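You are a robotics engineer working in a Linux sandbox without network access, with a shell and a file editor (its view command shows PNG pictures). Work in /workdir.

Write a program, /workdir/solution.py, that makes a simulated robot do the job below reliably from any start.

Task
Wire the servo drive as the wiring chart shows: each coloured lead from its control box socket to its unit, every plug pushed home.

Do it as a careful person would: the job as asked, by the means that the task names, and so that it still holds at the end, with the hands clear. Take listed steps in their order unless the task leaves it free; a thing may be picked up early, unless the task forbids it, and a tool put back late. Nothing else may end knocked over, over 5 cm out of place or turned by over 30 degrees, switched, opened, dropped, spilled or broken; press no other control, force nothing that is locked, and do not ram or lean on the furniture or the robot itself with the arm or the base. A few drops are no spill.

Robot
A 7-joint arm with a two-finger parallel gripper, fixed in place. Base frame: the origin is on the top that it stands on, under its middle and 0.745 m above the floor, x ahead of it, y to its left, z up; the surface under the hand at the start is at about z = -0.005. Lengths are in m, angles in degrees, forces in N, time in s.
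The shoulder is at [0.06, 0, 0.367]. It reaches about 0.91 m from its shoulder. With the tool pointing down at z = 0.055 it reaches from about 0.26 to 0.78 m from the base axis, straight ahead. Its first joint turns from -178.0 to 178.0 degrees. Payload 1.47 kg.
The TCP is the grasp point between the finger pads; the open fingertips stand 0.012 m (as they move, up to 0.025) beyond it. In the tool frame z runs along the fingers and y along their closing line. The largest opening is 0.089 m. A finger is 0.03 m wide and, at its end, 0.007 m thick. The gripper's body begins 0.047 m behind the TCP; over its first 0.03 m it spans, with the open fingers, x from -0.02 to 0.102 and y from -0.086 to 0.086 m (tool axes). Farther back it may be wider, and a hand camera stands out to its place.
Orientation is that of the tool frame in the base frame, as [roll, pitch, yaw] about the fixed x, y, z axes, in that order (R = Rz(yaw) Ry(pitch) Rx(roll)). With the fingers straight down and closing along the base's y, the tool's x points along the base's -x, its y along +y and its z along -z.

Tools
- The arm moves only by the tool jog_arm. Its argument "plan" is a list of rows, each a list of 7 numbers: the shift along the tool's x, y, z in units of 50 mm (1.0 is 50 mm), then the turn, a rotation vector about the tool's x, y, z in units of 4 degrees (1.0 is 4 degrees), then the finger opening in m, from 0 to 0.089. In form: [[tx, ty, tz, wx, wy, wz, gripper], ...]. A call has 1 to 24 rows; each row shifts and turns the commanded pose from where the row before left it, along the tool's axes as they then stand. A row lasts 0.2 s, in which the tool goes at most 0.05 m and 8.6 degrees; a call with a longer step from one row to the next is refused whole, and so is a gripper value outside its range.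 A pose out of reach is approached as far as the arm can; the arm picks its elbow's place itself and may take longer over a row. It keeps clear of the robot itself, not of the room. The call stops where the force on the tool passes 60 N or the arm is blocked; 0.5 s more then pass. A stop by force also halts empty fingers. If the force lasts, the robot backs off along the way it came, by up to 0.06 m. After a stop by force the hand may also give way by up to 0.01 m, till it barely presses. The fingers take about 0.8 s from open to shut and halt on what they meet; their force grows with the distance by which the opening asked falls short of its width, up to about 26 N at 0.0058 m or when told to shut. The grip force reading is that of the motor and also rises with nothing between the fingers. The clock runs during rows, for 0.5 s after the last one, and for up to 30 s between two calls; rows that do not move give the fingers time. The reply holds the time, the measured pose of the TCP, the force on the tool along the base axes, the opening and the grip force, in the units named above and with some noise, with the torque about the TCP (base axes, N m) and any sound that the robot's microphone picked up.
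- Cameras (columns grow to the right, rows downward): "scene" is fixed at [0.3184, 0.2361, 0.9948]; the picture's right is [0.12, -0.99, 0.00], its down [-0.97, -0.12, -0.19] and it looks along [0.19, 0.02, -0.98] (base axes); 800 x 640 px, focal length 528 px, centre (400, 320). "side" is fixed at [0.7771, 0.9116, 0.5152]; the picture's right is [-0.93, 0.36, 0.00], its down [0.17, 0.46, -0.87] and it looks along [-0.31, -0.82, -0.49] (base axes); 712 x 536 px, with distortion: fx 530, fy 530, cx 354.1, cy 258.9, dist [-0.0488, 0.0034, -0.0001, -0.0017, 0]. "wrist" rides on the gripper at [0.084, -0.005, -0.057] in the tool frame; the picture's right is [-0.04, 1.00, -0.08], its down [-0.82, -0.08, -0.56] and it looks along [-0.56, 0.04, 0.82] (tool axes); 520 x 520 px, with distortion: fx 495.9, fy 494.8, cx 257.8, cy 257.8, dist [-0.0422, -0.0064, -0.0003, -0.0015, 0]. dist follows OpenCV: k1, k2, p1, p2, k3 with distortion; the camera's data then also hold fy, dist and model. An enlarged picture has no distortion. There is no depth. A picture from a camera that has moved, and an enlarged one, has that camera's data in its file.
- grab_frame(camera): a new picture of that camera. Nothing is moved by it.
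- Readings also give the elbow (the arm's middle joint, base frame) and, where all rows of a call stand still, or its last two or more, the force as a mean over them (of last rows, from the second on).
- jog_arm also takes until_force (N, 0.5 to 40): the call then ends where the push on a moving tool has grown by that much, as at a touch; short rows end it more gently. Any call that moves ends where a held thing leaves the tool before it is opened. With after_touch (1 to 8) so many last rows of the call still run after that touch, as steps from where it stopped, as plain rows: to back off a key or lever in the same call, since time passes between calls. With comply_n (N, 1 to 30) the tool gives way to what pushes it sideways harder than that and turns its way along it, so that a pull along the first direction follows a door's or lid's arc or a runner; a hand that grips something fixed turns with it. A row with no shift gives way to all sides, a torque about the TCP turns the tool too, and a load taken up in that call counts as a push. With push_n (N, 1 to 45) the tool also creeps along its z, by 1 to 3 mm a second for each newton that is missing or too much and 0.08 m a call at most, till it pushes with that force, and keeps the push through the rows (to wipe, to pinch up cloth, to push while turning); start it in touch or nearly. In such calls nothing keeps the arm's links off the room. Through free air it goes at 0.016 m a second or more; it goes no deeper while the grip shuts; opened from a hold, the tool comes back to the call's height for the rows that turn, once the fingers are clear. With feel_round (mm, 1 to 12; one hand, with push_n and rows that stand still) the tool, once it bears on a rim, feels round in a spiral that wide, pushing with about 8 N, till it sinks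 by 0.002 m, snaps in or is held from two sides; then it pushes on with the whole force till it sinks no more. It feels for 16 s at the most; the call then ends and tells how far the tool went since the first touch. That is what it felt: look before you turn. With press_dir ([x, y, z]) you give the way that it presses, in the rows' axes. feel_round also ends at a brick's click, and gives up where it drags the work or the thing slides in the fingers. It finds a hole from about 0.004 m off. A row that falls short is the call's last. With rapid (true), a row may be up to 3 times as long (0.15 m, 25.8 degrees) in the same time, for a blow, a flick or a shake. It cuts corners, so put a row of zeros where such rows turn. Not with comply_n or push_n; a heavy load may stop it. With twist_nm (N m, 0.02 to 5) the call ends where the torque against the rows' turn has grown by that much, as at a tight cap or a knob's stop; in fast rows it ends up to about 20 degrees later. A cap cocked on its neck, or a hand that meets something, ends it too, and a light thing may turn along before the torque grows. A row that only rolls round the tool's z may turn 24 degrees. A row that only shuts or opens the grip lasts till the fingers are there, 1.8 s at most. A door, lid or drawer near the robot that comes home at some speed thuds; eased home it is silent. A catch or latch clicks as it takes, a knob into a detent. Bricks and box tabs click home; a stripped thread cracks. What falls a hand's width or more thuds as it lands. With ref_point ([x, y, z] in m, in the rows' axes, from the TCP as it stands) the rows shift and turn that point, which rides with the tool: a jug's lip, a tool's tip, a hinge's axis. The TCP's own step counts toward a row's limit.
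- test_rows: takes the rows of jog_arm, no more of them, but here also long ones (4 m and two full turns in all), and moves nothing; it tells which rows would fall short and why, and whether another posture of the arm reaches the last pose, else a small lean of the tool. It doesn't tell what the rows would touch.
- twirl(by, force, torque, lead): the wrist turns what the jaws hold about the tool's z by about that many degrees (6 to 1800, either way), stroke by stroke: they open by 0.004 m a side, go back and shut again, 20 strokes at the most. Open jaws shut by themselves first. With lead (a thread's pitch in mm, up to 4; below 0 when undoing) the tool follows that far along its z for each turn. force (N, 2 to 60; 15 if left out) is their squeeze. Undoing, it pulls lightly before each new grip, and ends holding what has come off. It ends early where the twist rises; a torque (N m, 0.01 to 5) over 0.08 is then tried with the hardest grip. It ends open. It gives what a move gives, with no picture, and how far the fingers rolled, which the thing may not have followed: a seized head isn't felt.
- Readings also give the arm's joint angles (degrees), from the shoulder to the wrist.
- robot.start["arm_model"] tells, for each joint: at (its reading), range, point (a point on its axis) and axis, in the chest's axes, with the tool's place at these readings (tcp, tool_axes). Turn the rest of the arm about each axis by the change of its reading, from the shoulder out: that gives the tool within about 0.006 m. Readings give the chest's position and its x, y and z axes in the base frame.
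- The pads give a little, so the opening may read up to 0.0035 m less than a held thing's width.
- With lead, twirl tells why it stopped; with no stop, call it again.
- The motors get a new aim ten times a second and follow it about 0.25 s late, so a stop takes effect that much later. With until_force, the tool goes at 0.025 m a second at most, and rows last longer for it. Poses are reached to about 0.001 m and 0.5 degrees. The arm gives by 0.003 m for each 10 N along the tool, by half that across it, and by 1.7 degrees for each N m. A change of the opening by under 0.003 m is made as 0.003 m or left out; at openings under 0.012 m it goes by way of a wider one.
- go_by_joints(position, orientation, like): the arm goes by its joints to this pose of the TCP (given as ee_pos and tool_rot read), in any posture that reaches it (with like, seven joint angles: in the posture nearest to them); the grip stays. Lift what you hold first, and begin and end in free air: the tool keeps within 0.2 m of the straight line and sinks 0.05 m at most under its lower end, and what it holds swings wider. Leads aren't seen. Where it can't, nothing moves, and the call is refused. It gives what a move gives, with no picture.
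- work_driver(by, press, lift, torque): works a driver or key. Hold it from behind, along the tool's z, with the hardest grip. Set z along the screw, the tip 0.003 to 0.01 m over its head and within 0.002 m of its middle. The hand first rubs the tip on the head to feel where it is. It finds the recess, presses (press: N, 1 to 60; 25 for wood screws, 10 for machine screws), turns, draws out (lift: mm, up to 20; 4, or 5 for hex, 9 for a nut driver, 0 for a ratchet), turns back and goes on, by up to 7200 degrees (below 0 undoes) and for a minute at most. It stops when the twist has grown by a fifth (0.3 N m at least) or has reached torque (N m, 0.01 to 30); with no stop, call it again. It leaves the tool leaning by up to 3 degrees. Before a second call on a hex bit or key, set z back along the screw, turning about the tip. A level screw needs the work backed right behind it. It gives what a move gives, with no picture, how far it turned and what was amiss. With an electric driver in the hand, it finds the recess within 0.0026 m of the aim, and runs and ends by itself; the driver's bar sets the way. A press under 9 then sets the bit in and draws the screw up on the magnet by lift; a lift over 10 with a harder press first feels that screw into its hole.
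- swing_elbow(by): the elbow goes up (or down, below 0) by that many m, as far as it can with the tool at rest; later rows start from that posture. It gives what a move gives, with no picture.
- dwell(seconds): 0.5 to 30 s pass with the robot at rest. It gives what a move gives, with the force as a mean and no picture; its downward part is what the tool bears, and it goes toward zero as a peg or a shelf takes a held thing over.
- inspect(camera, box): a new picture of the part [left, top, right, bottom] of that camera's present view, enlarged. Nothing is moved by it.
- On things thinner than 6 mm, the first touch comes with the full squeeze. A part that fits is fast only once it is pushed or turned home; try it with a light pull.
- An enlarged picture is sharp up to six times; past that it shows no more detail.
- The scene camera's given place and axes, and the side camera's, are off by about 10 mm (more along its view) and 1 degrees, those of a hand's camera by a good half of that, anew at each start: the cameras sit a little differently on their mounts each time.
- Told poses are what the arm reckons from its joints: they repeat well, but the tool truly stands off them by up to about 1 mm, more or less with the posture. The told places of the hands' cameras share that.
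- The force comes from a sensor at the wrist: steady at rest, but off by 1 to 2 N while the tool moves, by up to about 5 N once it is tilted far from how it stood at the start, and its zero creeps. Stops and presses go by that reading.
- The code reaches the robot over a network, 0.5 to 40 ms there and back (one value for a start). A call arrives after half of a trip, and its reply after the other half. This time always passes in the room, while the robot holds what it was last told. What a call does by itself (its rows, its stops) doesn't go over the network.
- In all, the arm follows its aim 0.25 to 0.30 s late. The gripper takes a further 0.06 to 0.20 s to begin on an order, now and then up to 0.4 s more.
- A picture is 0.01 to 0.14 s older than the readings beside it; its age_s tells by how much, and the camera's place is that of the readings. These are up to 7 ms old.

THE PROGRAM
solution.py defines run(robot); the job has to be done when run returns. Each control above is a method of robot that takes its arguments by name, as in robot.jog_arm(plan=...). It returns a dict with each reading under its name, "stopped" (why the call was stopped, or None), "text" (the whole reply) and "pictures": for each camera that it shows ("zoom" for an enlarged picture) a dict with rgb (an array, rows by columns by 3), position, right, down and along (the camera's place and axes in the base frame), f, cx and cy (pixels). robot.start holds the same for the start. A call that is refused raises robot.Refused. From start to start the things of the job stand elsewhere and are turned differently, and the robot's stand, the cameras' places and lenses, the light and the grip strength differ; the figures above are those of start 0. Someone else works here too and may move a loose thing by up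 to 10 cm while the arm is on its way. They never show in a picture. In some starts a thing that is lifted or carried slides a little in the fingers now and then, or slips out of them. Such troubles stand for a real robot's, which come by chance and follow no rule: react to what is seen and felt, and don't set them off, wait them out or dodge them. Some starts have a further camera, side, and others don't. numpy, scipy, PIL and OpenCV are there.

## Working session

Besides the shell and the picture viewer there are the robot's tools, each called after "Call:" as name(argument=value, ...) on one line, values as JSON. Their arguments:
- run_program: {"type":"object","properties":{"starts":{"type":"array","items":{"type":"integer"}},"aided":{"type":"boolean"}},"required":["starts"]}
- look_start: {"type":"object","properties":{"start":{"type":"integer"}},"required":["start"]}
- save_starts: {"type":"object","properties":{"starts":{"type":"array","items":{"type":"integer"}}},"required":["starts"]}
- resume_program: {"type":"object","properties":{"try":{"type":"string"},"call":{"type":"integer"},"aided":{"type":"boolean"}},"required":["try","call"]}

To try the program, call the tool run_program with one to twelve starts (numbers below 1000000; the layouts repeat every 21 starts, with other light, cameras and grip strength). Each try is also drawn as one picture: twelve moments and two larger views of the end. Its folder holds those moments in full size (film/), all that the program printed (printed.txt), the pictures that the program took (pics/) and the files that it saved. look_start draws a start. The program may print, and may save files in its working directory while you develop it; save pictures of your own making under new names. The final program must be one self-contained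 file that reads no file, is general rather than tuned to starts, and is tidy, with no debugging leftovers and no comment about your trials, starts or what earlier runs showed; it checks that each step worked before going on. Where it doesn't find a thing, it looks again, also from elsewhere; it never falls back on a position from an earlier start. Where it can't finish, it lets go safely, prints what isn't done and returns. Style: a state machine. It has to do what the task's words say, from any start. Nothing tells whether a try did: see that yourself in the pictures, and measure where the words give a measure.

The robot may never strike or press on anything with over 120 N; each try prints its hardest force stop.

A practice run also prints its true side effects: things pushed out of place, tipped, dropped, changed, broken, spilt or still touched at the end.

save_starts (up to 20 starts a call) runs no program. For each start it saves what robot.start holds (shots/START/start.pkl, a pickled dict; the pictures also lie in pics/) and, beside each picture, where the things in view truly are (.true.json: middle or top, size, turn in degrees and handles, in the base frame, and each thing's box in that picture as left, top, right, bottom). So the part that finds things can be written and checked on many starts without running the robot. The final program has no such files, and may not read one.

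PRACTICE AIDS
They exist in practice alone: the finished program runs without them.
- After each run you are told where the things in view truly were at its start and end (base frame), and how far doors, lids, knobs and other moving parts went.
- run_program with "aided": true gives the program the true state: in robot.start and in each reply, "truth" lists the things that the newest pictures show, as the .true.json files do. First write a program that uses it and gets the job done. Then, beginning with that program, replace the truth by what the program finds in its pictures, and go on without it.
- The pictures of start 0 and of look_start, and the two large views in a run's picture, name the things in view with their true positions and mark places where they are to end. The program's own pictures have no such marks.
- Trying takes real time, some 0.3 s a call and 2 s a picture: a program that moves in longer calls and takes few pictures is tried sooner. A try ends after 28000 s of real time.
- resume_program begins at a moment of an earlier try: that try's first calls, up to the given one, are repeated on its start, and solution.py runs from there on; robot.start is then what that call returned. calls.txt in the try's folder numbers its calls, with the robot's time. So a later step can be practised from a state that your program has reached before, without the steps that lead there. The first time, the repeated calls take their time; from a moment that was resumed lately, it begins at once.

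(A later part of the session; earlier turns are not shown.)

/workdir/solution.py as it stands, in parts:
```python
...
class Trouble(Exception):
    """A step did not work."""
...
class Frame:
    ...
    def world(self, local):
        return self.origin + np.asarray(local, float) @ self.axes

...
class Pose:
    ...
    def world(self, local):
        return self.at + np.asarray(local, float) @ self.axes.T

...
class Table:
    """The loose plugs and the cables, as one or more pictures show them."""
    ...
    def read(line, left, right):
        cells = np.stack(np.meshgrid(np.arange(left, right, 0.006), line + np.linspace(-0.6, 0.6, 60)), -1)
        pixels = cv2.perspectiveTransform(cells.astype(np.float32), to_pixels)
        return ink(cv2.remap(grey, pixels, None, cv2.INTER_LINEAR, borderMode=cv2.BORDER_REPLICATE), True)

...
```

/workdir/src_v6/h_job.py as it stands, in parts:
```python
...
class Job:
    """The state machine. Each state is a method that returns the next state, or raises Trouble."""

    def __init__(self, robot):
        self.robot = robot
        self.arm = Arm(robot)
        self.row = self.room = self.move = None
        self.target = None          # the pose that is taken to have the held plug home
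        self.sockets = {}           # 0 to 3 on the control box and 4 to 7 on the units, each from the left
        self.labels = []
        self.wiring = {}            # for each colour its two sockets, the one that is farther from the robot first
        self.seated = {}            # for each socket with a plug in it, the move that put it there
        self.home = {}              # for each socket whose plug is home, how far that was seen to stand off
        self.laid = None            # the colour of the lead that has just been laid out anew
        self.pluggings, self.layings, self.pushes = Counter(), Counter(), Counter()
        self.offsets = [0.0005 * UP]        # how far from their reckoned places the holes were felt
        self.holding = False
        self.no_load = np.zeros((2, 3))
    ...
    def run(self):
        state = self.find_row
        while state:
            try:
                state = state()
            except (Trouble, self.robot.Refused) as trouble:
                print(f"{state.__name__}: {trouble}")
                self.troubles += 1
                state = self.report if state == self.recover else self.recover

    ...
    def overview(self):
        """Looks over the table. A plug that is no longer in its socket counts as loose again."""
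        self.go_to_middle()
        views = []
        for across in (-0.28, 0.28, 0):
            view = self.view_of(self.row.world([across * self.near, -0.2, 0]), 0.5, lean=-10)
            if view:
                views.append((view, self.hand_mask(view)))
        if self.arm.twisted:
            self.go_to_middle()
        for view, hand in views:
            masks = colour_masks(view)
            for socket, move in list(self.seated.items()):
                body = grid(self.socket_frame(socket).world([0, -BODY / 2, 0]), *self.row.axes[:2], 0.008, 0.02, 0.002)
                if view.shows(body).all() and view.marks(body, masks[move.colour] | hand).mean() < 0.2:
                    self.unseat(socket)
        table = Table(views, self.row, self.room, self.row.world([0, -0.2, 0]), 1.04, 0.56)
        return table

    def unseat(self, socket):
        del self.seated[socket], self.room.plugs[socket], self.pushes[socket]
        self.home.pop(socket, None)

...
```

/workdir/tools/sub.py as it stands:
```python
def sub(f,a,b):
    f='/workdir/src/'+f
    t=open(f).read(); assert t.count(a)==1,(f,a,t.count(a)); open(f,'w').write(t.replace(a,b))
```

```bash
cd /workdir && cat > /tmp/e.py <<'EOF'
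exec(open('/workdir/tools/sub.py').read())
sub('h_job.py','''                    self.unseat(socket)
        table = Table(views, self.row, self.room, self.row.world([0, -0.2, 0]), 1.04, 0.56)
        return table
''','''                    self.unseat(socket)
                    self.troubles += 1
        return Table(views, self.row, self.room, self.row.world([0, -0.2, 0]), 1.04, 0.56)
''')
sub('h_job.py','except (Trouble, self.robot.Refused) as trouble:','except (Trouble, self.robot.Refused, ValueError, cv2.error) as trouble:')
sub('h_job.py','''    """The state machine. Each state is a method that returns the next state, or raises Trouble."""
''','''    """The state machine. Each state is a method that returns the next state, or raises Trouble.

    find_row > measure_sockets > read_chart > touch_table > survey
    survey > approach > pick > lay_out > survey
    survey > approach > pick > carry > find_hole > push_home > check_plug (> push_again > check_plug) > survey
    survey > review > report
    Trouble > recover > find_row or survey, and report after too many
    """
''')
EOF
python /tmp/e.py && tools/build.sh final && awk 'length>120{print FNR": "length}' solution.py; grep -n " $" solution.py; python - <<'EOF'
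import ast,re
src=open('/workdir/solution.py').read(); t=ast.parse(src)
names=set()
for n in ast.walk(t):
    if isinstance(n,(ast.FunctionDef,ast.ClassDef)): names.add(n.name)
    if isinstance(n,ast.Name) and isinstance(n.ctx,ast.Store): names.add(n.id)
    if isinstance(n,ast.Attribute) and isinstance(n.ctx,ast.Store): names.add(n.attr)
    if isinstance(n,ast.alias): names.add(n.asname or n.name)
print([n for n in names if len(re.findall(r'\b'+n+r'\b',src))<2])
for f in ast.walk(t):
    if isinstance(f,ast.FunctionDef):
        st={n.id for n in ast.walk(f) if isinstance(n,ast.Name) and isinstance(n.ctx,ast.Store)}|{a.arg for a in f.args.args}
        ld={n.id for n in ast.walk(f) if isinstance(n,ast.Name) and isinstance(n.ctx,ast.Load)}
        if st-ld-{'_','self'}: print(f.name,st-ld)
print(re.findall(r'\n{4,}.*',src), re.findall(r'truth|open\(|pickle|imwrite',src))
EOF
sed -n '/^# -* the job/,$p' solution.py
```

```text
[]
[] []
# ----------------------------------------------------------------------------------------------------- the job

class Job:
    """The state machine. Each state is a method that returns the next state, or raises Trouble.

    find_row > measure_sockets > read_chart > touch_table > survey
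    survey > approach > pick > lay_out > survey
    survey > approach > pick > carry > find_hole > push_home > check_plug (> push_again > check_plug) > survey
    survey > review > report
    Trouble > recover > find_row or survey, and report after too many
    """

    def __init__(self, robot):
        self.robot = robot
        self.arm = Arm(robot)
        self.row = self.room = self.move = None
        self.target = None          # the pose that is taken to have the held plug home
        self.sockets = {}           # 0 to 3 on the control box and 4 to 7 on the units, each from the left
        self.labels = []
        self.wiring = {}            # for each colour its two sockets, the one that is farther from the robot first
        self.seated = {}            # for each socket with a plug in it, the move that put it there
        self.home = {}              # for each socket whose plug is home, how far that was seen to stand off
        self.laid = None            # the colour of the lead that has just been laid out anew
        self.pluggings, self.layings, self.pushes = Counter(), Counter(), Counter()
        self.offsets = [0.0005 * UP]        # how far from their reckoned places the holes were felt
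        self.holding = False
        self.no_load = np.zeros((2, 3))
        self.troubles = 0
        self.fresh_start = self.find_row

    @property
    def near(self):
        """1 if the robot stands to the right of the row's middle, else -1."""
        return np.sign(self.row.local(self.arm.shoulder)[0])

    def open_sockets(self, colour):
        return [socket for socket in self.wiring[colour] if socket not in self.seated]

    def socket_frame(self, socket):
        return Frame(self.sockets[socket], self.row.heading)

    def run(self):
        state = self.find_row
        while state:
            try:
                state = state()
            except (Trouble, self.robot.Refused, ValueError, cv2.error) as trouble:
                print(f"{state.__name__}: {trouble}")
                self.troubles += 1
                state = self.report if state == self.recover else self.recover

    # Getting about.

    def way_to(self, pose):
        """The way to a pose, straight or over whatever is between."""
        ends = [self.arm.aim, pose]
        needed = min(0.015, 0.9 * self.room.clearance(ends, self.arm.opening))
        for height in (0.0, 0.16, 0.24, 0.3):
            way = [end.shifted((height - end.at[2]) * UP) for end in ends if end.at[2] < height] + [pose]
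            if self.room.clearance(self.arm.steps(way, 0.02, 10)[0], self.arm.opening) >= needed:
                return way
        raise Trouble("there is no free way")

    def travel(self, pose):
        self.arm.go(*self.way_to(pose), settle=2)

    def go_to_middle(self):
        arm = self.arm
        arm.opening = WIDE
        middle = Pose(self.row.world([0, -0.17, 0.3]), self.row.heading)
        there = arm.move(*self.way_to(middle))
        if not there:
            arm.move(replace(arm.aim, at=middle.at))
        if arm.twisted or not there:
            arm.swing_to(middle)

    def view_from(self, pose):
        """A picture from a pose; None, with the hand back in the middle, if the arm does not get there."""
        return self.arm.look() if self.arm.move(*self.way_to(pose), settle=2) else self.go_to_middle()

    def view_of(self, target, distance, turn=0.0, lean=0.0, roll=0.0):
        """A picture of the target, from as near to that attitude as the arm gets; None if it gets nowhere near.
        After a trouble the things are seen from another distance."""
        arm = self.arm
        distance *= (1.0, 1.07, 0.94)[self.troubles % 3]
        for tried in sorted(range(-50, 51, 5), key=lambda tried: abs(tried - roll)):
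            pose = arm.looking_at(target, distance, Pose(target, self.row.heading + turn, lean, tried))
            in_the_open = pose.at[2] > 0.08 and gap(pose.at, arm.shoulder) > 0.26
            if in_the_open and arm.reaches(pose, 0.032) and self.room.clearance([pose], WIDE) > 0.025:
                return self.view_from(pose)
        return None

    def hand_mask(self, view):
        return view.covered([self.arm.pose.world(corners(*box)) for box in finger_boxes(self.arm.width - 0.004)[:6]])

    def overview(self):
        """Looks over the table. A plug that is no longer in its socket counts as loose again."""
        self.go_to_middle()
        views = []
        for across in (-0.28, 0.28, 0):
            view = self.view_of(self.row.world([across * self.near, -0.2, 0]), 0.5, lean=-10)
            if view:
                views.append((view, self.hand_mask(view)))
        if self.arm.twisted:
            self.go_to_middle()
        for view, hand in views:
            masks = colour_masks(view)
            for socket, move in list(self.seated.items()):
                body = grid(self.socket_frame(socket).world([0, -BODY / 2, 0]), *self.row.axes[:2], 0.008, 0.02, 0.002)
                if view.shows(body).all() and view.marks(body, masks[move.colour] | hand).mean() < 0.2:
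                    self.unseat(socket)
                    self.troubles += 1
        return Table(views, self.row, self.room, self.row.world([0, -0.2, 0]), 1.04, 0.56)

    def unseat(self, socket):
        del self.seated[socket], self.room.plugs[socket], self.pushes[socket]
        self.home.pop(socket, None)

    # States that find things.

    def find_row(self):
        """Finds the control box in the scene picture, with the arm drawn aside if need be, and then from close by."""
        arm = self.arm
        for swing in (0, 50, -100, None):
            view = View(self.robot.grab_frame(camera="scene")["pictures"]["scene"])
            middle = view.eye + view.axes[2] * (BOX_HEIGHT - view.eye[2]) / view.axes[2, 2]
            score, row = find_control_box(view, middle, 1.2, 0.004, range(0, 360, 4))
            if score > 0.7:
                break
            if swing is None:
                raise Trouble("the control box is not to be seen")
            drawn_in = arm.shoulder + 0.3 * toward(arm.azimuth(arm.aim.at) + swing) + 0.1 * UP
            arm.go(arm.aim.shifted((drawn_in - arm.aim.at) * UP), Pose(drawn_in, arm.aim.heading + swing))
        azimuth = arm.azimuth(row.origin)
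        self.row = row = Frame(row.origin, azimuth + (row.heading - azimuth) % 360)
        self.room = Room(row, UNIT_PLACES)
        middle, top = row.world([[0, -0.17, 0.3], [0, UNIT_DEPTH / 2, BOX_HEIGHT]])
        arm.go(arm.aim.shifted(min(0, -0.03 - row.local(arm.aim.at)[1]) * row.axes[1]))
        arm.move(Pose(middle, 180 + arm.azimuth(middle) - np.clip(arm.wrist_turn(arm.aim), -120, 120)))
        arm.swing_to(Pose(middle, row.heading))
        view = self.view_of(top, 0.33) or arm.look()
        score, self.row = find_control_box(view, top, 0.36, 0.0015, row.heading + np.arange(-6, 7))
        if score < 0.62:
            raise Trouble("the control box is not where it seemed to be")
        self.room = Room(self.row, UNIT_PLACES)
        return self.measure_sockets

    def measure_sockets(self):
        """Sights the holes from many sides and distances, which also gives the error of the hand camera."""
        arm, near = self.arm, self.near
        sightings, self.sockets, arm.camera_error = [], {}, np.zeros(6)

        def sight(numbers, across, width, height, aside, *viewpoint):
            middle, target = self.row.world([[across, 0, SOCKET_HEIGHT], [across + aside, 0, SOCKET_HEIGHT]])
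            view = self.view_of(target, *viewpoint)
            holes = dict(zip(numbers, find_holes(view, self.row, middle, width, height, len(numbers)) if view else []))
            if len(holes) == len(numbers):
                new = [(number, view.picture, view.project(hole)) for number, hole in holes.items()]
                *fit, misses = adjust(sightings + new, self.row, holes | self.sockets, arm.camera_error)
                if misses.max() < 6:
                    self.row, self.sockets, arm.camera_error = fit
                    sightings.extend(new)

        square_on = (0, 0.26, 0, 25), (0, 0.2, 0, 25), (-0.08, 0.35, 0, 25), (0.08, 0.35, 0, 25)
        slanting = (0, 0.26, 30, 15, -30), (0, 0.26, 30, 10, 30), (0, 0.26, -25, 15, 30), (0, 0.26, -25, 10, -30)
        for viewpoint in square_on + slanting:
            sight((0, 1, 2, 3), 0.0, 0.165, 0.03 if sightings else 0.04, *viewpoint)
        for side, numbers in ((-1, (4, 5)), (1, (6, 7))):
            self.go_to_middle()
            viewpoints = ((0.26, -25, 22), (0.3, -15, 5), (0.22, -15, 12)) if side == near else (
                (0.22, 0, 25), (0.26, 25, 25), (0.32, 10, 20))
            for distance, turn, lean in viewpoints:
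                sight(numbers, 0.227 * side, 0.19, 0.016, 0, distance, turn * near, lean)
        if any(sum(seen == number for seen, _, _ in sightings) < (5 if number < 4 else 2) for number in range(8)):
            raise Trouble("not all sockets were found")
        self.labels = [[] for _ in range(8)]
        for number, picture, _ in sightings:
            label = socket_label(View(picture, arm.camera_error), self.row, self.sockets[number], number < 4)
            if label is not None:
                self.labels[number].append(label)
        self.room = Room(self.row, [self.row.local(self.sockets[number])[0] for number in range(4, 8)])
        return self.read_chart

    def read_chart(self):
        """Matches the letters and names on the chart with those over the sockets."""
        self.go_to_middle()
        for across, distance, lean in ((0, 0.5, 52), (-0.1, 0.55, 48), (0.1, 0.55, 48), (0, 0.42, 58)):
            target = self.row.world([across, 0.16, 0.28])
            view = self.view_of(target, distance, lean=lean)
            bars = chart_bars(view, grid(target, self.row.axes[0], -UP, 0.8, 0.4, 0.001)) if view else []
            if sorted(colour for colour, _ in bars) != sorted(COLOURS):
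                continue
            letters, names = chart_lines(view, bars)
            outlets, units = pair_up(letters, self.labels[:4]), pair_up(names, self.labels[4:])
            if outlets is not None and units is not None:
                for (colour, _), *pair in zip(bars, outlets.tolist(), (units + 4).tolist()):
                    self.wiring[colour] = sorted(pair, key=lambda n: self.near * self.row.local(self.sockets[n])[0])
                return self.touch_table
        raise Trouble("the chart could not be read")

    def touch_table(self):
        """Feels for the table's height on a free spot."""
        arm, things = self.arm, self.overview().points(COLOURS)
        spots = grid(self.row.world([0, -0.15, 0]), *self.row.axes[:2], 0.24, 0.2, 0.02).reshape(-1, 3)
        spot = max(spots, key=lambda spot: min(gap(spot, things), 0.06) - 0.05 * gap(spot, self.row.origin))
        pose = Pose(spot + TIP * UP, self.row.heading)
        arm.opening = 0.02
        self.travel(pose.shifted(0.02 * UP))
        missed = arm.move(pose.shifted(-0.012 * UP), step=0.001, until_force=3)
        self.room.table = arm.pose.at[2] - TIP
        arm.go(pose.shifted(0.1 * UP))
        if missed or abs(self.room.table - spot[2]) > 0.005:
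            raise Trouble("the table is not where it seemed to be")
        self.fresh_start = self.survey
        return self.survey

    # States that handle the leads.

    def survey(self):
        if len(self.seated) == 8:
            return self.review
        self.move = move = Planner(self, self.overview(), 0.0015).choose()
        if not move:
            raise Trouble("no lead is seen that can be gripped")
        (self.pluggings if move.plug else self.layings)[move.colour] += 1
        self.troubles += self.layings[move.colour] > 2
        return self.approach if self.troubles < MOST_TROUBLES else self.report

    def approach(self):
        """Looks at the lead from close over it and sets the grip right."""
        for _ in range(3):
            move = self.move
            self.arm.opening = 0.06
            self.travel(move.grip.backed(0.075))
            view = self.arm.look()
            table = Table([(view, self.hand_mask(view))], self.row, self.room, move.grip.at, 0.24, 0.24)
            self.move = Planner(self, table).refine(move)
            if not self.move:
                raise Trouble("the lead is not where it was, or can't be gripped")
            if gap(self.move.grip.at, move.grip.at) < 0.008:
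                return self.pick
        raise Trouble("the lead keeps moving")

    def take(self, grip, opening, closed=0.0):
        """Comes down along the fingers to a pose and closes them, just clear of whatever they touch there."""
        arm = self.arm
        arm.opening = opening
        arm.go(*self.way_to(grip.backed(0.05)), settle=4)
        self.no_load = arm.load
        if not arm.move(grip.backed(0.001), step=0.004, until_force=4):
            if norm(arm.pose.at - grip.at) > 0.006:
                raise Trouble("the fingers met something")
            grip = grip.backed(-grip.local(arm.pose.at)[2])
        arm.go_exactly(grip)
        bearing = (self.no_load[0] - arm.load[0]) @ grip.axes[:, 2]
        if bearing > 2:
            arm.go(arm.aim.backed(0.0004 * bearing), settle=2)
        arm.grip(closed)

    def pick(self):
        self.target = None
        self.take(self.move.grip, self.move.opening)
        self.check_hold()
        return self.carry if self.move.plug else self.lay_out

    def check_hold(self):
        least, most = (0.012, 0.0185) if self.move.plug else (0.0008, 0.0055)
        self.holding = least < self.arm.width < most
        if not self.holding:
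            raise Trouble("the fingers don't hold the lead")

    def tow(self, *poses):
        """Takes the held lead as near to each pose as the arm gets. It goes on after a tug that does not last."""
        arm = self.arm
        for pose in poses:
            for tries_left in (2, 1, 0):
                arm.move(pose, step=0.02, until_force=TOW)
                self.check_hold()
                if not arm.reading["stopped"]:
                    break
                if norm(arm.load[0] - self.no_load[0]) > 2 or not tries_left:
                    raise Trouble("the lead has caught on something")

    def lay_out(self):
        arm, move = self.arm, self.move
        self.tow(arm.aim.backed(0.006), *move.way)
        if arm.aim.at[2] > move.way[-1].at[2] + 0.01:
            raise Trouble("the arm fell short")
        self.laid, self.pluggings[move.colour] = move.colour, 0
        self.let_go()
        return self.survey

    def carry(self):
        """Takes the plug to its socket, allowing for where it has come to sit between the fingers."""
        arm, move = self.arm, self.move
        middle = np.r_[move.plug.frame.origin[:2], self.room.table + arm.width / 2]
        front = arm.pose.local(middle + move.plug.length / 2 * toward(arm.pose.heading)) * [1, 0, 1]
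        for home in move.homes:
            home = home.placing(front, self.sockets[move.socket])
            before = home.shifted(-(PIN + 0.008) * self.row.axes[1])
            way = arm.aim.backed(0.085), before.backed(0.045), before
            if arm.can_follow(*way, home):
                self.move, self.target = replace(move, homes=(home,)), home
                self.tow(*way)
                return self.find_hole
        raise Trouble("the arm can't take the plug to its socket from here")

    def short_of_home(self):
        return (self.target.at - self.arm.pose.at) @ self.row.axes[1]

    def tipped_home(self, tilt):
        """The pose that has the pin home if the plug is held with its nose up by that much.
        The hand is tipped to level the plug, as far as there is room."""
        home = self.move.homes[0]
        rear, tip = self.socket_frame(self.move.socket).world([[0, -BODY, 0], [0, PIN, 0]])
        level = replace(home, lean=home.lean - tilt).placing(home.local(rear), rear)
        for share in np.linspace(1, 0, 11):
            pose = home.blend(level, share).placing(level.local(tip), tip)
            if self.arm.reaches(pose, 0.012) and self.room.clearance([pose], 0.022) > 0.002:
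                break
        return pose

    def press(self, push):
        """One step toward pushing the plug with that force, giving way to what pushes or tilts its pin."""
        arm, target = self.arm, self.target
        right, ahead, _ = self.row.axes
        pin = target.local(self.sockets[self.move.socket] + 0.7 * PIN * ahead)
        force, torque = arm.load - self.no_load
        tilt = 7.0 * (torque - np.cross(arm.pose.axes @ pin, force))
        error = force + push * ahead
        least_lean = min(target.lean, self.move.homes[0].lean - 4)
        attitude = replace(arm.aim, heading=np.clip(arm.aim.heading + tilt[2], target.heading - 6, target.heading + 6),
                           lean=np.clip(arm.aim.lean + tilt @ right, least_lean, target.lean + 10))
        shift = 0.00025 * (error + (error @ ahead) * ahead)
        arm.move(attitude.placing(pin, arm.aim.world(pin) + shift), step=0.002, settle=3)
        if arm.width < 0.002:
            self.check_hold()

    def find_hole(self):
        """Tries the pin where the hole is expected, going by the plugs so far, and then round it, till it goes in."""
        arm, home, ahead = self.arm, self.move.homes[0], self.row.axes[1]
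        tip = self.sockets[self.move.socket] + PIN * ahead
        arm.sounds, inside = "", PIN / 2
        for left, tilt in SEARCH:
            self.target = self.tipped_home(tilt).shifted(left * home.axes[:, 1] + np.median(self.offsets, 0))
            arm.go_exactly(self.target.shifted(-(PIN + 0.008) * ahead), step=0.004)
            self.no_load = arm.load
            arm.move(self.target, step=0.002, until_force=3)
            arm.move(arm.aim, settle=2)
            touch = self.short_of_home()
            for push in (6, 9, 12, 14, 14):
                self.press(push)
                if self.short_of_home() < max(touch - 0.0025, inside):
                    offset = self.row.local(arm.pose.world(home.local(tip))) - self.row.local(tip)
                    if norm(offset[::2]) < 0.003:
                        self.offsets.append(offset[::2] @ self.row.axes[::2])
                    return self.push_home
            inside = touch - 0.0025
            arm.go(arm.pose.shifted(-0.005 * ahead), step=0.003)
            self.check_hold()
        raise Trouble("the pin does not find the hole")

    def push(self, most):
        """Pushes harder and harder till the plug has snapped in, once more after that, and eases off again.
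        It gives up where the fingers have slid along the plug nearly to the socket."""
        arm = self.arm
        fingertips = np.concatenate([corners(*box) for box in finger_boxes(arm.width)[:2]])
        for push in [*range(16, most + 1, 4), most]:
            snapped = "snap" in arm.sounds
            self.press(push)
            slid = self.row.local(arm.pose.world(fingertips))[:, 1].max() > -0.0025
            if snapped or slid or arm.reading["stopped"]:
                break
        arm.move(arm.pose, step=0.002, settle=2)
        self.press(2)
        self.press(0)

    def push_home(self):
        move = self.move
        self.seated[move.socket], self.holding = move, False
        self.room.add_plug(move.socket, self.socket_frame(move.socket))
        self.push(40)
        self.let_go()
        return self.check_plug

    def plug_views(self):
        """Pictures of the plug of the present move, from close over it and then from farther off."""
        yield self.view_from(self.move.homes[0].backed(0.075))
        for distance in (0.23, 0.3):
            yield self.view_of(self.socket_frame(self.move.socket).world([0, -BODY, 0]), distance, lean=10)

    def stand_off(self):
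        """Looks how far the plug of the present move stands off its socket."""
        move = self.move
        self.arm.opening = 0.06
        for view in filter(None, self.plug_views()):
            reach = plug_reach(view, move.colour, self.socket_frame(move.socket))
            if reach:
                return reach - BODY * gap(self.sockets[0], self.sockets[3]) / (3 * SOCKET_PITCH)
        self.unseat(move.socket)
        raise Trouble(f"the {move.colour} plug is not seen in its socket")

    def check_plug(self):
        """A plug is home if it looks so, and has snapped in or has not yielded to a second push."""
        move, off = self.move, self.stand_off()
        snapped = "snap" in self.arm.sounds and off < 2 * HOME
        if not snapped and (off > HOME or not self.pushes[move.socket]):
            return self.push_again
        self.home[move.socket] = off
        self.laid, self.pluggings[move.colour], self.layings[move.colour] = None, 0, 0
        return self.survey

    def push_again(self):
        """Grips a plug that is not home anew and pushes it by its body. Next time, if its pin is well in, it is pushed
        from behind its shoulder. After that it is given up, to be drawn out and laid down."""
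        arm, move, ahead = self.arm, self.move, self.row.axes[1]
        self.target = move.homes[0]
        self.troubles += 1
        self.pushes[move.socket] += 1
        self.home.pop(move.socket, None)
        off = self.stand_off()
        behind, closed = (0.026, 0.0105) if self.pushes[move.socket] == 2 and off < 0.01 else (0.0, 0.0)
        self.take(self.target.shifted(-(off + behind) * ahead), 0.024, closed)
        if not behind and (self.pushes[move.socket] > 1 or arm.width < 1.5 * PLUG_RADIUS):
            self.unseat(move.socket)
            self.check_hold()
            raise Trouble(f"the {move.colour} plug does not go home")
        arm.sounds = ""
        for push in (4, 8, 12):
            self.press(push)
        self.push(44)
        arm.move(arm.aim.shifted(-behind / 6 * ahead))
        self.let_go()
        return self.check_plug

    def let_go(self):
        self.holding = False
        self.arm.grip(max(0.024, self.arm.opening))
        self.arm.move(self.arm.aim.backed(0.06), step=0.02, until_force=TOW)

    # States that begin anew, or end.

    def recover(self):
        """Lays a held plug back, and a held cable half way back, or else where it is. Gets the hand clear."""
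        arm, move = self.arm, self.move
        arm.move(arm.pose, step=0.002)
        if self.holding:
            way = [move.grip.backed(0.003)]
            if not move.plug:
                way = [way[0].shifted((arm.aim.at - move.grip.at) * [0.5, 0.5, 0])]
            elif self.target and gap(arm.aim.at, self.target.at) < 2 * PIN:
                out = arm.aim.shifted((self.short_of_home() - 2 * PIN) * self.row.axes[1])
                arm.move(out, step=0.003)
                way = [out.backed(0.045), move.grip.backed(0.085)] + way
            if not arm.move(*way, step=0.02, until_force=TOW):
                arm.move(arm.aim.shifted((way[-1].at - arm.aim.at) * UP), step=0.004, until_force=TOW)
        if self.holding or arm.aim.at[2] < 0.12:
            self.let_go()
        return self.fresh_start if self.troubles < MOST_TROUBLES else self.report

    def review(self):
        """Looks from close by whether every plug is still home."""
        for socket, self.move in list(self.seated.items()):
            self.go_to_middle()
            if socket not in self.home or self.stand_off() > self.home[socket] + HOME:
                return self.push_again
        self.go_to_middle()
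        return self.report

    def report(self):
        done = [colour for colour, sockets in self.wiring.items() if all(socket in self.home for socket in sockets)]
        undone = [colour for colour in COLOURS if colour not in done]
        print(f"Not done, not home at both ends: {', '.join(undone)}." if undone else "All four leads are wired.")


def run(robot):
    Job(robot).run()
```

```bash
cd /workdir && wc -l solution.py && python -c "import ast,sys;ast.parse(open('solution.py').read());print('ok')" && md5sum solution.py && sed -n 1,400p solution.py
```

```text
1482 solution.py
ok
0769b624526504ef142533c8fbef72ba  solution.py
"""Wires the servo drive as its chart shows.

A state machine (class Job) finds the row of units, measures the sockets, reads the chart and then takes one plug
after the other to its socket. Lengths are in m, angles in degrees, forces in N.
"""
from collections import Counter
from contextlib import suppress
from dataclasses import dataclass, replace
from functools import cache
from itertools import product

import cv2
import numpy as np
from scipy import ndimage
from scipy.optimize import least_squares, linear_sum_assignment
from scipy.spatial.distance import cdist
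from scipy.spatial.transform import Rotation

UP = np.array([0.0, 0.0, 1.0])
COLOURS = ("red", "yellow", "green", "blue")

# The hand.
WIDE = 0.089                # full opening
TIP = 0.025                 # nearly shut fingertips beyond the TCP
PINCH = 0.018               # opening round a cable
LEAN, UNIT_LEAN = 4.0, 12.0     # the hand leans back from a plug's pin, which keeps its body off the tall units

# Rough shapes of the things; places and exact sizes are measured.
SOCKET_HEIGHT = 0.042
SOCKET_RADIUS = 0.0047
SOCKET_PITCH = 0.042
BOX_HEIGHT = 0.088
UNIT_DEPTH = 0.07
UNIT_PLACES = (-0.28, -0.17, 0.17, 0.28)
PLUG_RADIUS = 0.008
BODY, PIN, BOOT = 0.029, 0.012, 0.009       # lengths of a plug's coloured body, its pin and its black boot
BOOT_RADIUS, CABLE_RADIUS = 0.0045, 0.002
CABLE_LENGTH = 0.345
SPREAD = 0.04               # how far to either side the plugs of a lead hang when it is held by its middle

TOW = 5.0                   # the most that a lead is pulled with, which leaves its other plug in its socket
HOME = 0.0025               # a plug that is seen to stand off its socket by more is not home
MOST_TROUBLES = 30

# A hole is felt for so far to the left, and as if the plug were held with its nose up by so much.
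SEARCH = [(0.002 * left, 1.7 * tilt) for left, tilt in (
    (0, 0), (0, 2), (0, -2), (0, 4), (0, 6), (0, 8), (0, 10), (1, -1), (-1, -1), (1, 1), (-1, 1), (0, -4))]


class Trouble(Exception):
    """A step did not work."""


# ---------------------------------------------------------------------------------------------------- geometry

def toward(heading):
    return np.array([np.cos(np.radians(heading)), np.sin(np.radians(heading)), 0.0])


def heading_of(vector):
    return float(np.degrees(np.arctan2(vector[1], vector[0])))


def wrap(angle):
    return (angle + 180.0) % 360.0 - 180.0


def norm(vector):
    return np.linalg.norm(vector, axis=-1)


def gap(points, others):
    """The least distance, seen from above, between two sets of points."""
    return cdist(np.atleast_2d(points)[:, :2], np.atleast_2d(others)[:, :2]).min(initial=np.inf)


def lengths_along(line):
    return np.r_[0, np.cumsum(norm(np.diff(line, axis=0)))]


def corners(low, high):
    return np.array(list(product(*zip(low, high))))


@dataclass(frozen=True)
class Frame:
    """Level axes at a place: to the right, ahead along the heading, and up."""
    origin: np.ndarray
    heading: float

    @property
    def axes(self):
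        return np.array([toward(self.heading - 90), toward(self.heading), UP])

    def world(self, local):
        return self.origin + np.asarray(local, float) @ self.axes

    def local(self, world):
        return (np.asarray(world, float) - self.origin) @ self.axes.T


@dataclass(frozen=True)
class Pose:
    """A pose of the TCP. The camera looks along the heading, which is not wrapped, so that it tells the wrist's turn.
    With lean the fingers point ahead, with roll to the left."""
    at: np.ndarray
    heading: float
    lean: float = 0.0
    roll: float = 0.0

    @property
    def axes(self):
        turn = Rotation.from_euler("ZXY", [self.heading, self.roll, -self.lean], degrees=True)
        return turn.as_matrix() * [-1, 1, -1]

    @staticmethod
    def of(reading, near_heading):
        axes = Rotation.from_euler("xyz", reading["tool_rot"], degrees=True).as_matrix()
        heading, roll, pitch = Rotation.from_matrix(axes * [-1, 1, -1]).as_euler("ZXY", degrees=True)
        return Pose(np.array(reading["ee_pos"], float), near_heading + wrap(heading - near_heading), -pitch, roll)

    def world(self, local):
        return self.at + np.asarray(local, float) @ self.axes.T

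    def local(self, world):
        return (np.asarray(world, float) - self.at) @ self.axes

    def shifted(self, shift):
        return replace(self, at=self.at + shift)

    def backed(self, distance):
        return self.shifted(-distance * self.axes[:, 2])

    def placing(self, local, world):
        """The pose of the same attitude that has a point of the tool at a place."""
        return self.shifted(world - self.world(local))

    def blend(self, other, share):
        return Pose(*(a + share * (b - a) for a, b in zip(vars(self).values(), vars(other).values())))


class View:
    """A picture with its camera. The error is a shift and a turn of the camera, in its own axes."""

    def __init__(self, picture, error=np.zeros(6)):
        told = np.array([picture["right"], picture["down"], picture["along"]], float)
        self.picture = picture
        self.rgb = np.ascontiguousarray(picture["rgb"], np.uint8)
        self.eye = np.array(picture["position"], float) + error[:3] @ told
        self.axes = Rotation.from_rotvec(error[3:]).as_matrix() @ told
        self.focal = np.array([picture["f"], picture.get("fy", picture["f"])], float)
        self.centre = np.array([picture["cx"], picture["cy"]], float) - 0.5
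        self.dist = np.array(picture.get("dist", np.zeros(5)), float)

    def project(self, points):
        seen = (np.asarray(points, float) - self.eye) @ self.axes.T
        x, y = np.moveaxis(seen[..., :2] / np.maximum(seen[..., 2:], 0.01), -1, 0)
        k1, k2, p1, p2, k3 = self.dist
        rr = np.minimum(x * x + y * y, 1.0)
        radial = 1 + rr * (k1 + rr * (k2 + rr * k3)) + 2 * (p1 * y + p2 * x)
        return np.stack([x * radial + p2 * rr, y * radial + p1 * rr], -1) * self.focal + self.centre

    def shows(self, points, border=2):
        pixels = self.project(points)
        return np.all((pixels >= border) & (pixels < np.array(self.rgb.shape[1::-1]) - 1 - border), -1)

    def sample(self, points, image=None):
        """The picture, or an image of its size, at a two-dimensional array of places."""
        pixels = self.project(points).astype(np.float32)
        image = self.rgb if image is None else image
        return cv2.remap(image, pixels, None, cv2.INTER_LINEAR, borderMode=cv2.BORDER_REPLICATE)

    def marks(self, points, mask):
        return (self.sample(points, mask.astype(np.float32)) > 0.5) & self.shows(points)

    def covered(self, solids):
        """The mask of the pixels that convex solids, each given by its corners, cover."""
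        mask = np.zeros(self.rgb.shape[:2], np.uint8)
        for solid in solids:
            if ((solid - self.eye) @ self.axes[2]).max() > 0.02:
                cv2.fillConvexPoly(mask, cv2.convexHull(self.project(solid).round().astype(np.int32)), 1)
        return mask > 0


def grid(origin, across, down, width, height, step):
    """Places on a plane round the origin, as the rows and columns of an image."""
    columns = np.arange(-round(width / step / 2), round(width / step / 2) + 1) * step
    rows = np.arange(-round(height / step / 2), round(height / step / 2) + 1) * step
    return origin + columns[None, :, None] * across + rows[:, None, None] * down


def peak(score):
    return np.unravel_index(np.argmax(score), score.shape)


def correlate(image, kernel):
    return cv2.filter2D(image.astype(np.float32), -1, kernel.astype(np.float32), borderType=cv2.BORDER_REPLICATE)


# ----------------------------------------------------------------------------------------------------- the arm

class Arm:
    """Moves the tool through poses and keeps track of the commanded one."""

    def __init__(self, robot):
        self.robot = robot
        self.reading = start = robot.start
        model = start["arm_model"]
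        joints = np.array(model["point"], float)
        self.shoulder = np.array(start["chest position"], float) + joints[1]
        self.stretch = norm(joints[3] - joints[1]) + norm(joints[5] - joints[3])
        wrist = (joints[5] - model["tcp"]) @ Pose.of(start, 0.0).axes
        self.wrist_back, self.wrist_aside = -wrist[2], norm(wrist[:2])
        self.aim = Pose.of(start, 180 + self.azimuth(start["ee_pos"]) - start["joint angles"][6])
        self.opening = WIDE
        self.camera_error = np.zeros(6)
        self.first_pose = self.aim
        self.sounds = ""

    @property
    def pose(self):
        return Pose.of(self.reading, self.aim.heading)

    @property
    def load(self):
        """The force on the tool and the torque about the TCP."""
        return np.array([self.reading.get("mean force", self.reading["contact_force"]), self.reading["torque"]], float)

    @property
    def width(self):
        return self.reading["grip_width"]

    @property
    def twisted(self):
        angles = self.reading["joint angles"]
        return abs(angles[2]) > 45 or abs(angles[4]) > 60

    def azimuth(self, place):
        return heading_of(place - self.shoulder)

    def wrist(self, pose):
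        return pose.backed(self.wrist_back).at

    def wrist_turn(self, pose):
        """The last joint's angle at this pose with the elbow up."""
        return 180 + self.azimuth(self.wrist(pose)) - pose.heading

    def reaches(self, pose, spare):
        flange = pose.local(self.shoulder) + [0, 0, self.wrist_back]
        distance = np.hypot(norm(flange[:2]) - self.wrist_aside, flange[2])
        folded = gap(self.wrist(pose), self.shoulder) < 0.23 + spare
        return distance < self.stretch - spare and not folded and abs(self.wrist_turn(pose)) < 180

    def looking_at(self, target, distance, attitude):
        """The pose of that attitude which has the target in the middle of the hand camera's picture."""
        view = View(self.robot.start["pictures"]["wrist"], self.camera_error)
        return attitude.placing(self.first_pose.local(view.eye + distance * view.axes[2]), target)

    def look(self):
        return View(self.robot.grab_frame(camera="wrist")["pictures"]["wrist"], self.camera_error)

    def steps(self, poses, step, turn):
        """Poses along the way and the rows that lead to them."""
        way, rows, last = [], [], self.aim
        for pose in poses:
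            angle = norm([pose.heading - last.heading, pose.lean - last.lean, pose.roll - last.roll])
            count = int(max(1, np.ceil(norm(pose.at - last.at) / step), np.ceil(angle / turn)))
            way += [last.blend(pose, (i + 1) / count) for i in range(count)]
            last = pose
        for before, after in zip([self.aim] + way, way):
            spin = Rotation.from_matrix(before.axes.T @ after.axes).as_rotvec(degrees=True)
            rows.append([*(before.local(after.at) / 0.05).tolist(), *(spin / 4).tolist(), self.opening])
        return way, rows

    def can_follow(self, *poses):
        return "would fall short" not in self.robot.test_rows(plan=self.steps(poses, 0.1, 25)[1][:24])["text"]

    def move(self, *poses, step=0.04, turn=6.0, settle=0, **options):
        """Goes through the poses; False where the arm was stopped or fell short."""
        way, rows = self.steps(poses + poses[-1:] * settle, step, turn)
        for first in range(0, len(rows), 24):
            self.reading = self.robot.jog_arm(plan=rows[first:first + 24], **options)
            self.sounds += str(self.reading.get("heard", ""))
            self.aim = way[first:first + 24][-1]
            if self.reading["stopped"] or "out of reach" in self.reading["text"]:
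                self.aim = self.pose
                return False
        return True

    def go(self, *poses, **options):
        if not self.move(*poses, **options):
            raise Trouble("the arm was stopped" if self.reading["stopped"] else "the arm fell short")

    def go_exactly(self, pose, **options):
        """Goes to a pose and then makes up for what the arm stays behind it."""
        self.go(pose, settle=2, **options)
        for _ in range(3):
            miss = pose.at - self.pose.at
            if 0.0006 < norm(miss) and norm(self.aim.at + miss - pose.at) < 0.004:
                self.go(self.aim.shifted(0.7 * miss), settle=2)

    def swing_to(self, pose):
        """Goes by the joints to a pose, or else to near it, and ends with the elbow up and the arm untwisted."""
        like = [self.azimuth(pose.at), 0, 0, 120, 0, 60, self.wrist_turn(pose)]
        orientation = Rotation.from_matrix(pose.axes).as_euler("xyz", degrees=True).tolist()
        for out, up in product((0, 0.04, 0.08), repeat=2):
            position = pose.at + out * toward(like[0]) + up * UP
            with suppress(self.robot.Refused):
                self.reading = self.robot.go_by_joints(position=position.tolist(), orientation=orientation, like=like)
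                self.aim = Pose.of(self.reading, 180 + like[0] - self.reading["joint angles"][6])
                return
        raise Trouble("the arm finds no way to swing round")

    def grip(self, opening):
        self.opening = float(opening)
        self.move(self.aim, settle=2)


# --------------------------------------------------------------------------------------- the units and sockets

def find_control_box(view, middle, size, step, headings):
    """Matches the top of the control box, with its display and keys. Gives the score and the frame of the row:
    on the table, at the middle of the box's front, heading into the box."""
    places = grid(middle, toward(0), toward(90), size, size, step)
    image = np.log(view.sample(places).mean(2) + 10.0)
    shown = view.shows(places)
    patch = grid(np.zeros(3), toward(0), toward(90), 0.19, 0.19, step)
    best = (-1.0, None)
    for heading in headings:
        right, ahead, _ = np.moveaxis(Frame(np.zeros(3), heading).local(patch), -1, 0)
        top = (abs(right) < 0.086) & (abs(ahead) < 0.033)
        display = (abs(right + 0.026) < 0.031) & (abs(ahead + 0.007) < 0.014)
        keys = (abs(ahead - 0.024) < 0.006) & (abs(right % 0.042 - 0.021) < 0.013)
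        light = ~(display | keys)
        weight = top / top.sum()
        pattern = (light - light[top].mean()) / light[top].std() * weight
        variance = np.maximum(correlate(image ** 2, weight) - correlate(image, weight) ** 2, 0)
        score = correlate(image, pattern) / np.sqrt(variance + 0.02) * shown
        if score.max() > best[0]:
            front = places[peak(score)] - UNIT_DEPTH / 2 * toward(heading) - BOX_HEIGHT * UP
            best = (float(score.max()), Frame(front, float(heading)))
    return best


def hole_scores(view, places, step):
    """How well each place of a front face is ringed, all round, by the edge of a dark hole."""
    image = cv2.GaussianBlur(np.log(view.sample(places).mean(2) + 12.0).astype(np.float32), (0, 0), 0.0003 / step)
    down, across = np.gradient(image, step * 1000)
    best = np.zeros_like(image)
    for radius in np.array([0.92, 1.0, 1.08]) * SOCKET_RADIUS / step:
        edges = []
        for angle in np.arange(0, 360, 11.25):
            x, y, _ = toward(angle)
            shift = np.array([[1, 0, -x * radius], [0, 1, -y * radius]])
            edges.append(cv2.warpAffine((x * across + y * down).astype(np.float32), shift, image.shape[::-1]))
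        best = np.maximum(best, np.mean(edges, 0) - 0.8 * np.std(edges, 0))
    return best * view.shows(places, 14)


def find_holes(view, row, middle, width, height, count):
    """The places of the best few holes on a part of the front faces, from left to right."""
    step = 0.0004
    places = grid(middle, row.axes[0], -UP, width, height, step)
    score = hole_scores(view, places, step)
    found = []
    while len(found) < count and score.max() > 0.015:
        r, c = peak(score)
        near = np.s_[max(r - 3, 0):r + 4, max(c - 3, 0):c + 4]
        weight = np.maximum(score[near] - 0.5 * score[r, c], 0)
        found.append((places[near] * weight[..., None]).sum((0, 1)) / weight.sum())
        score[:, max(c - 70, 0):c + 70] = 0
    return sorted(found, key=lambda place: row.local(place)[0])


def adjust(sightings, row, sockets, camera_error):
    """Fits the line of sockets and the hand camera's error to sightings (socket, picture, pixel).
    Gives the row, the sockets, the error and each sighting's miss in pixels."""
    numbers = sorted(sockets)

    def model(x):
        frame = Frame(row.world(x[6:9]), row.heading + np.degrees(x[9]))
        offsets = x[10:].reshape(-1, 3)
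        return frame, {n: frame.world(offset + SOCKET_HEIGHT * UP) for n, offset in zip(numbers, offsets)}

    def misses(x):
        places = model(x)[1]
        return np.array([View(picture, x[:6]).project(places[n]) - pixel for n, picture, pixel in sightings])

    def residuals(x):
        offsets = x[10:].reshape(-1, 3)
        return np.r_[misses(x).ravel() / 1.0, x[:3] / 0.005, x[3:6] / 0.01, x[6:9] / 0.03,
                     offsets[:, 1:].ravel() / 0.0005, offsets[:4, 0].sum() / 0.0005,
                     (np.diff(offsets[:4, 0]) - SOCKET_PITCH) / 0.003]

    start = np.r_[camera_error, np.zeros(4), np.ravel([[row.local(sockets[n])[0], 0, 0] for n in numbers])]
    x = least_squares(residuals, start, loss="soft_l1", f_scale=2.0, x_scale=0.001).x
    return *model(x), x[:6], norm(misses(x))


# ----------------------------------------------------------------------------------------------- room to move
```

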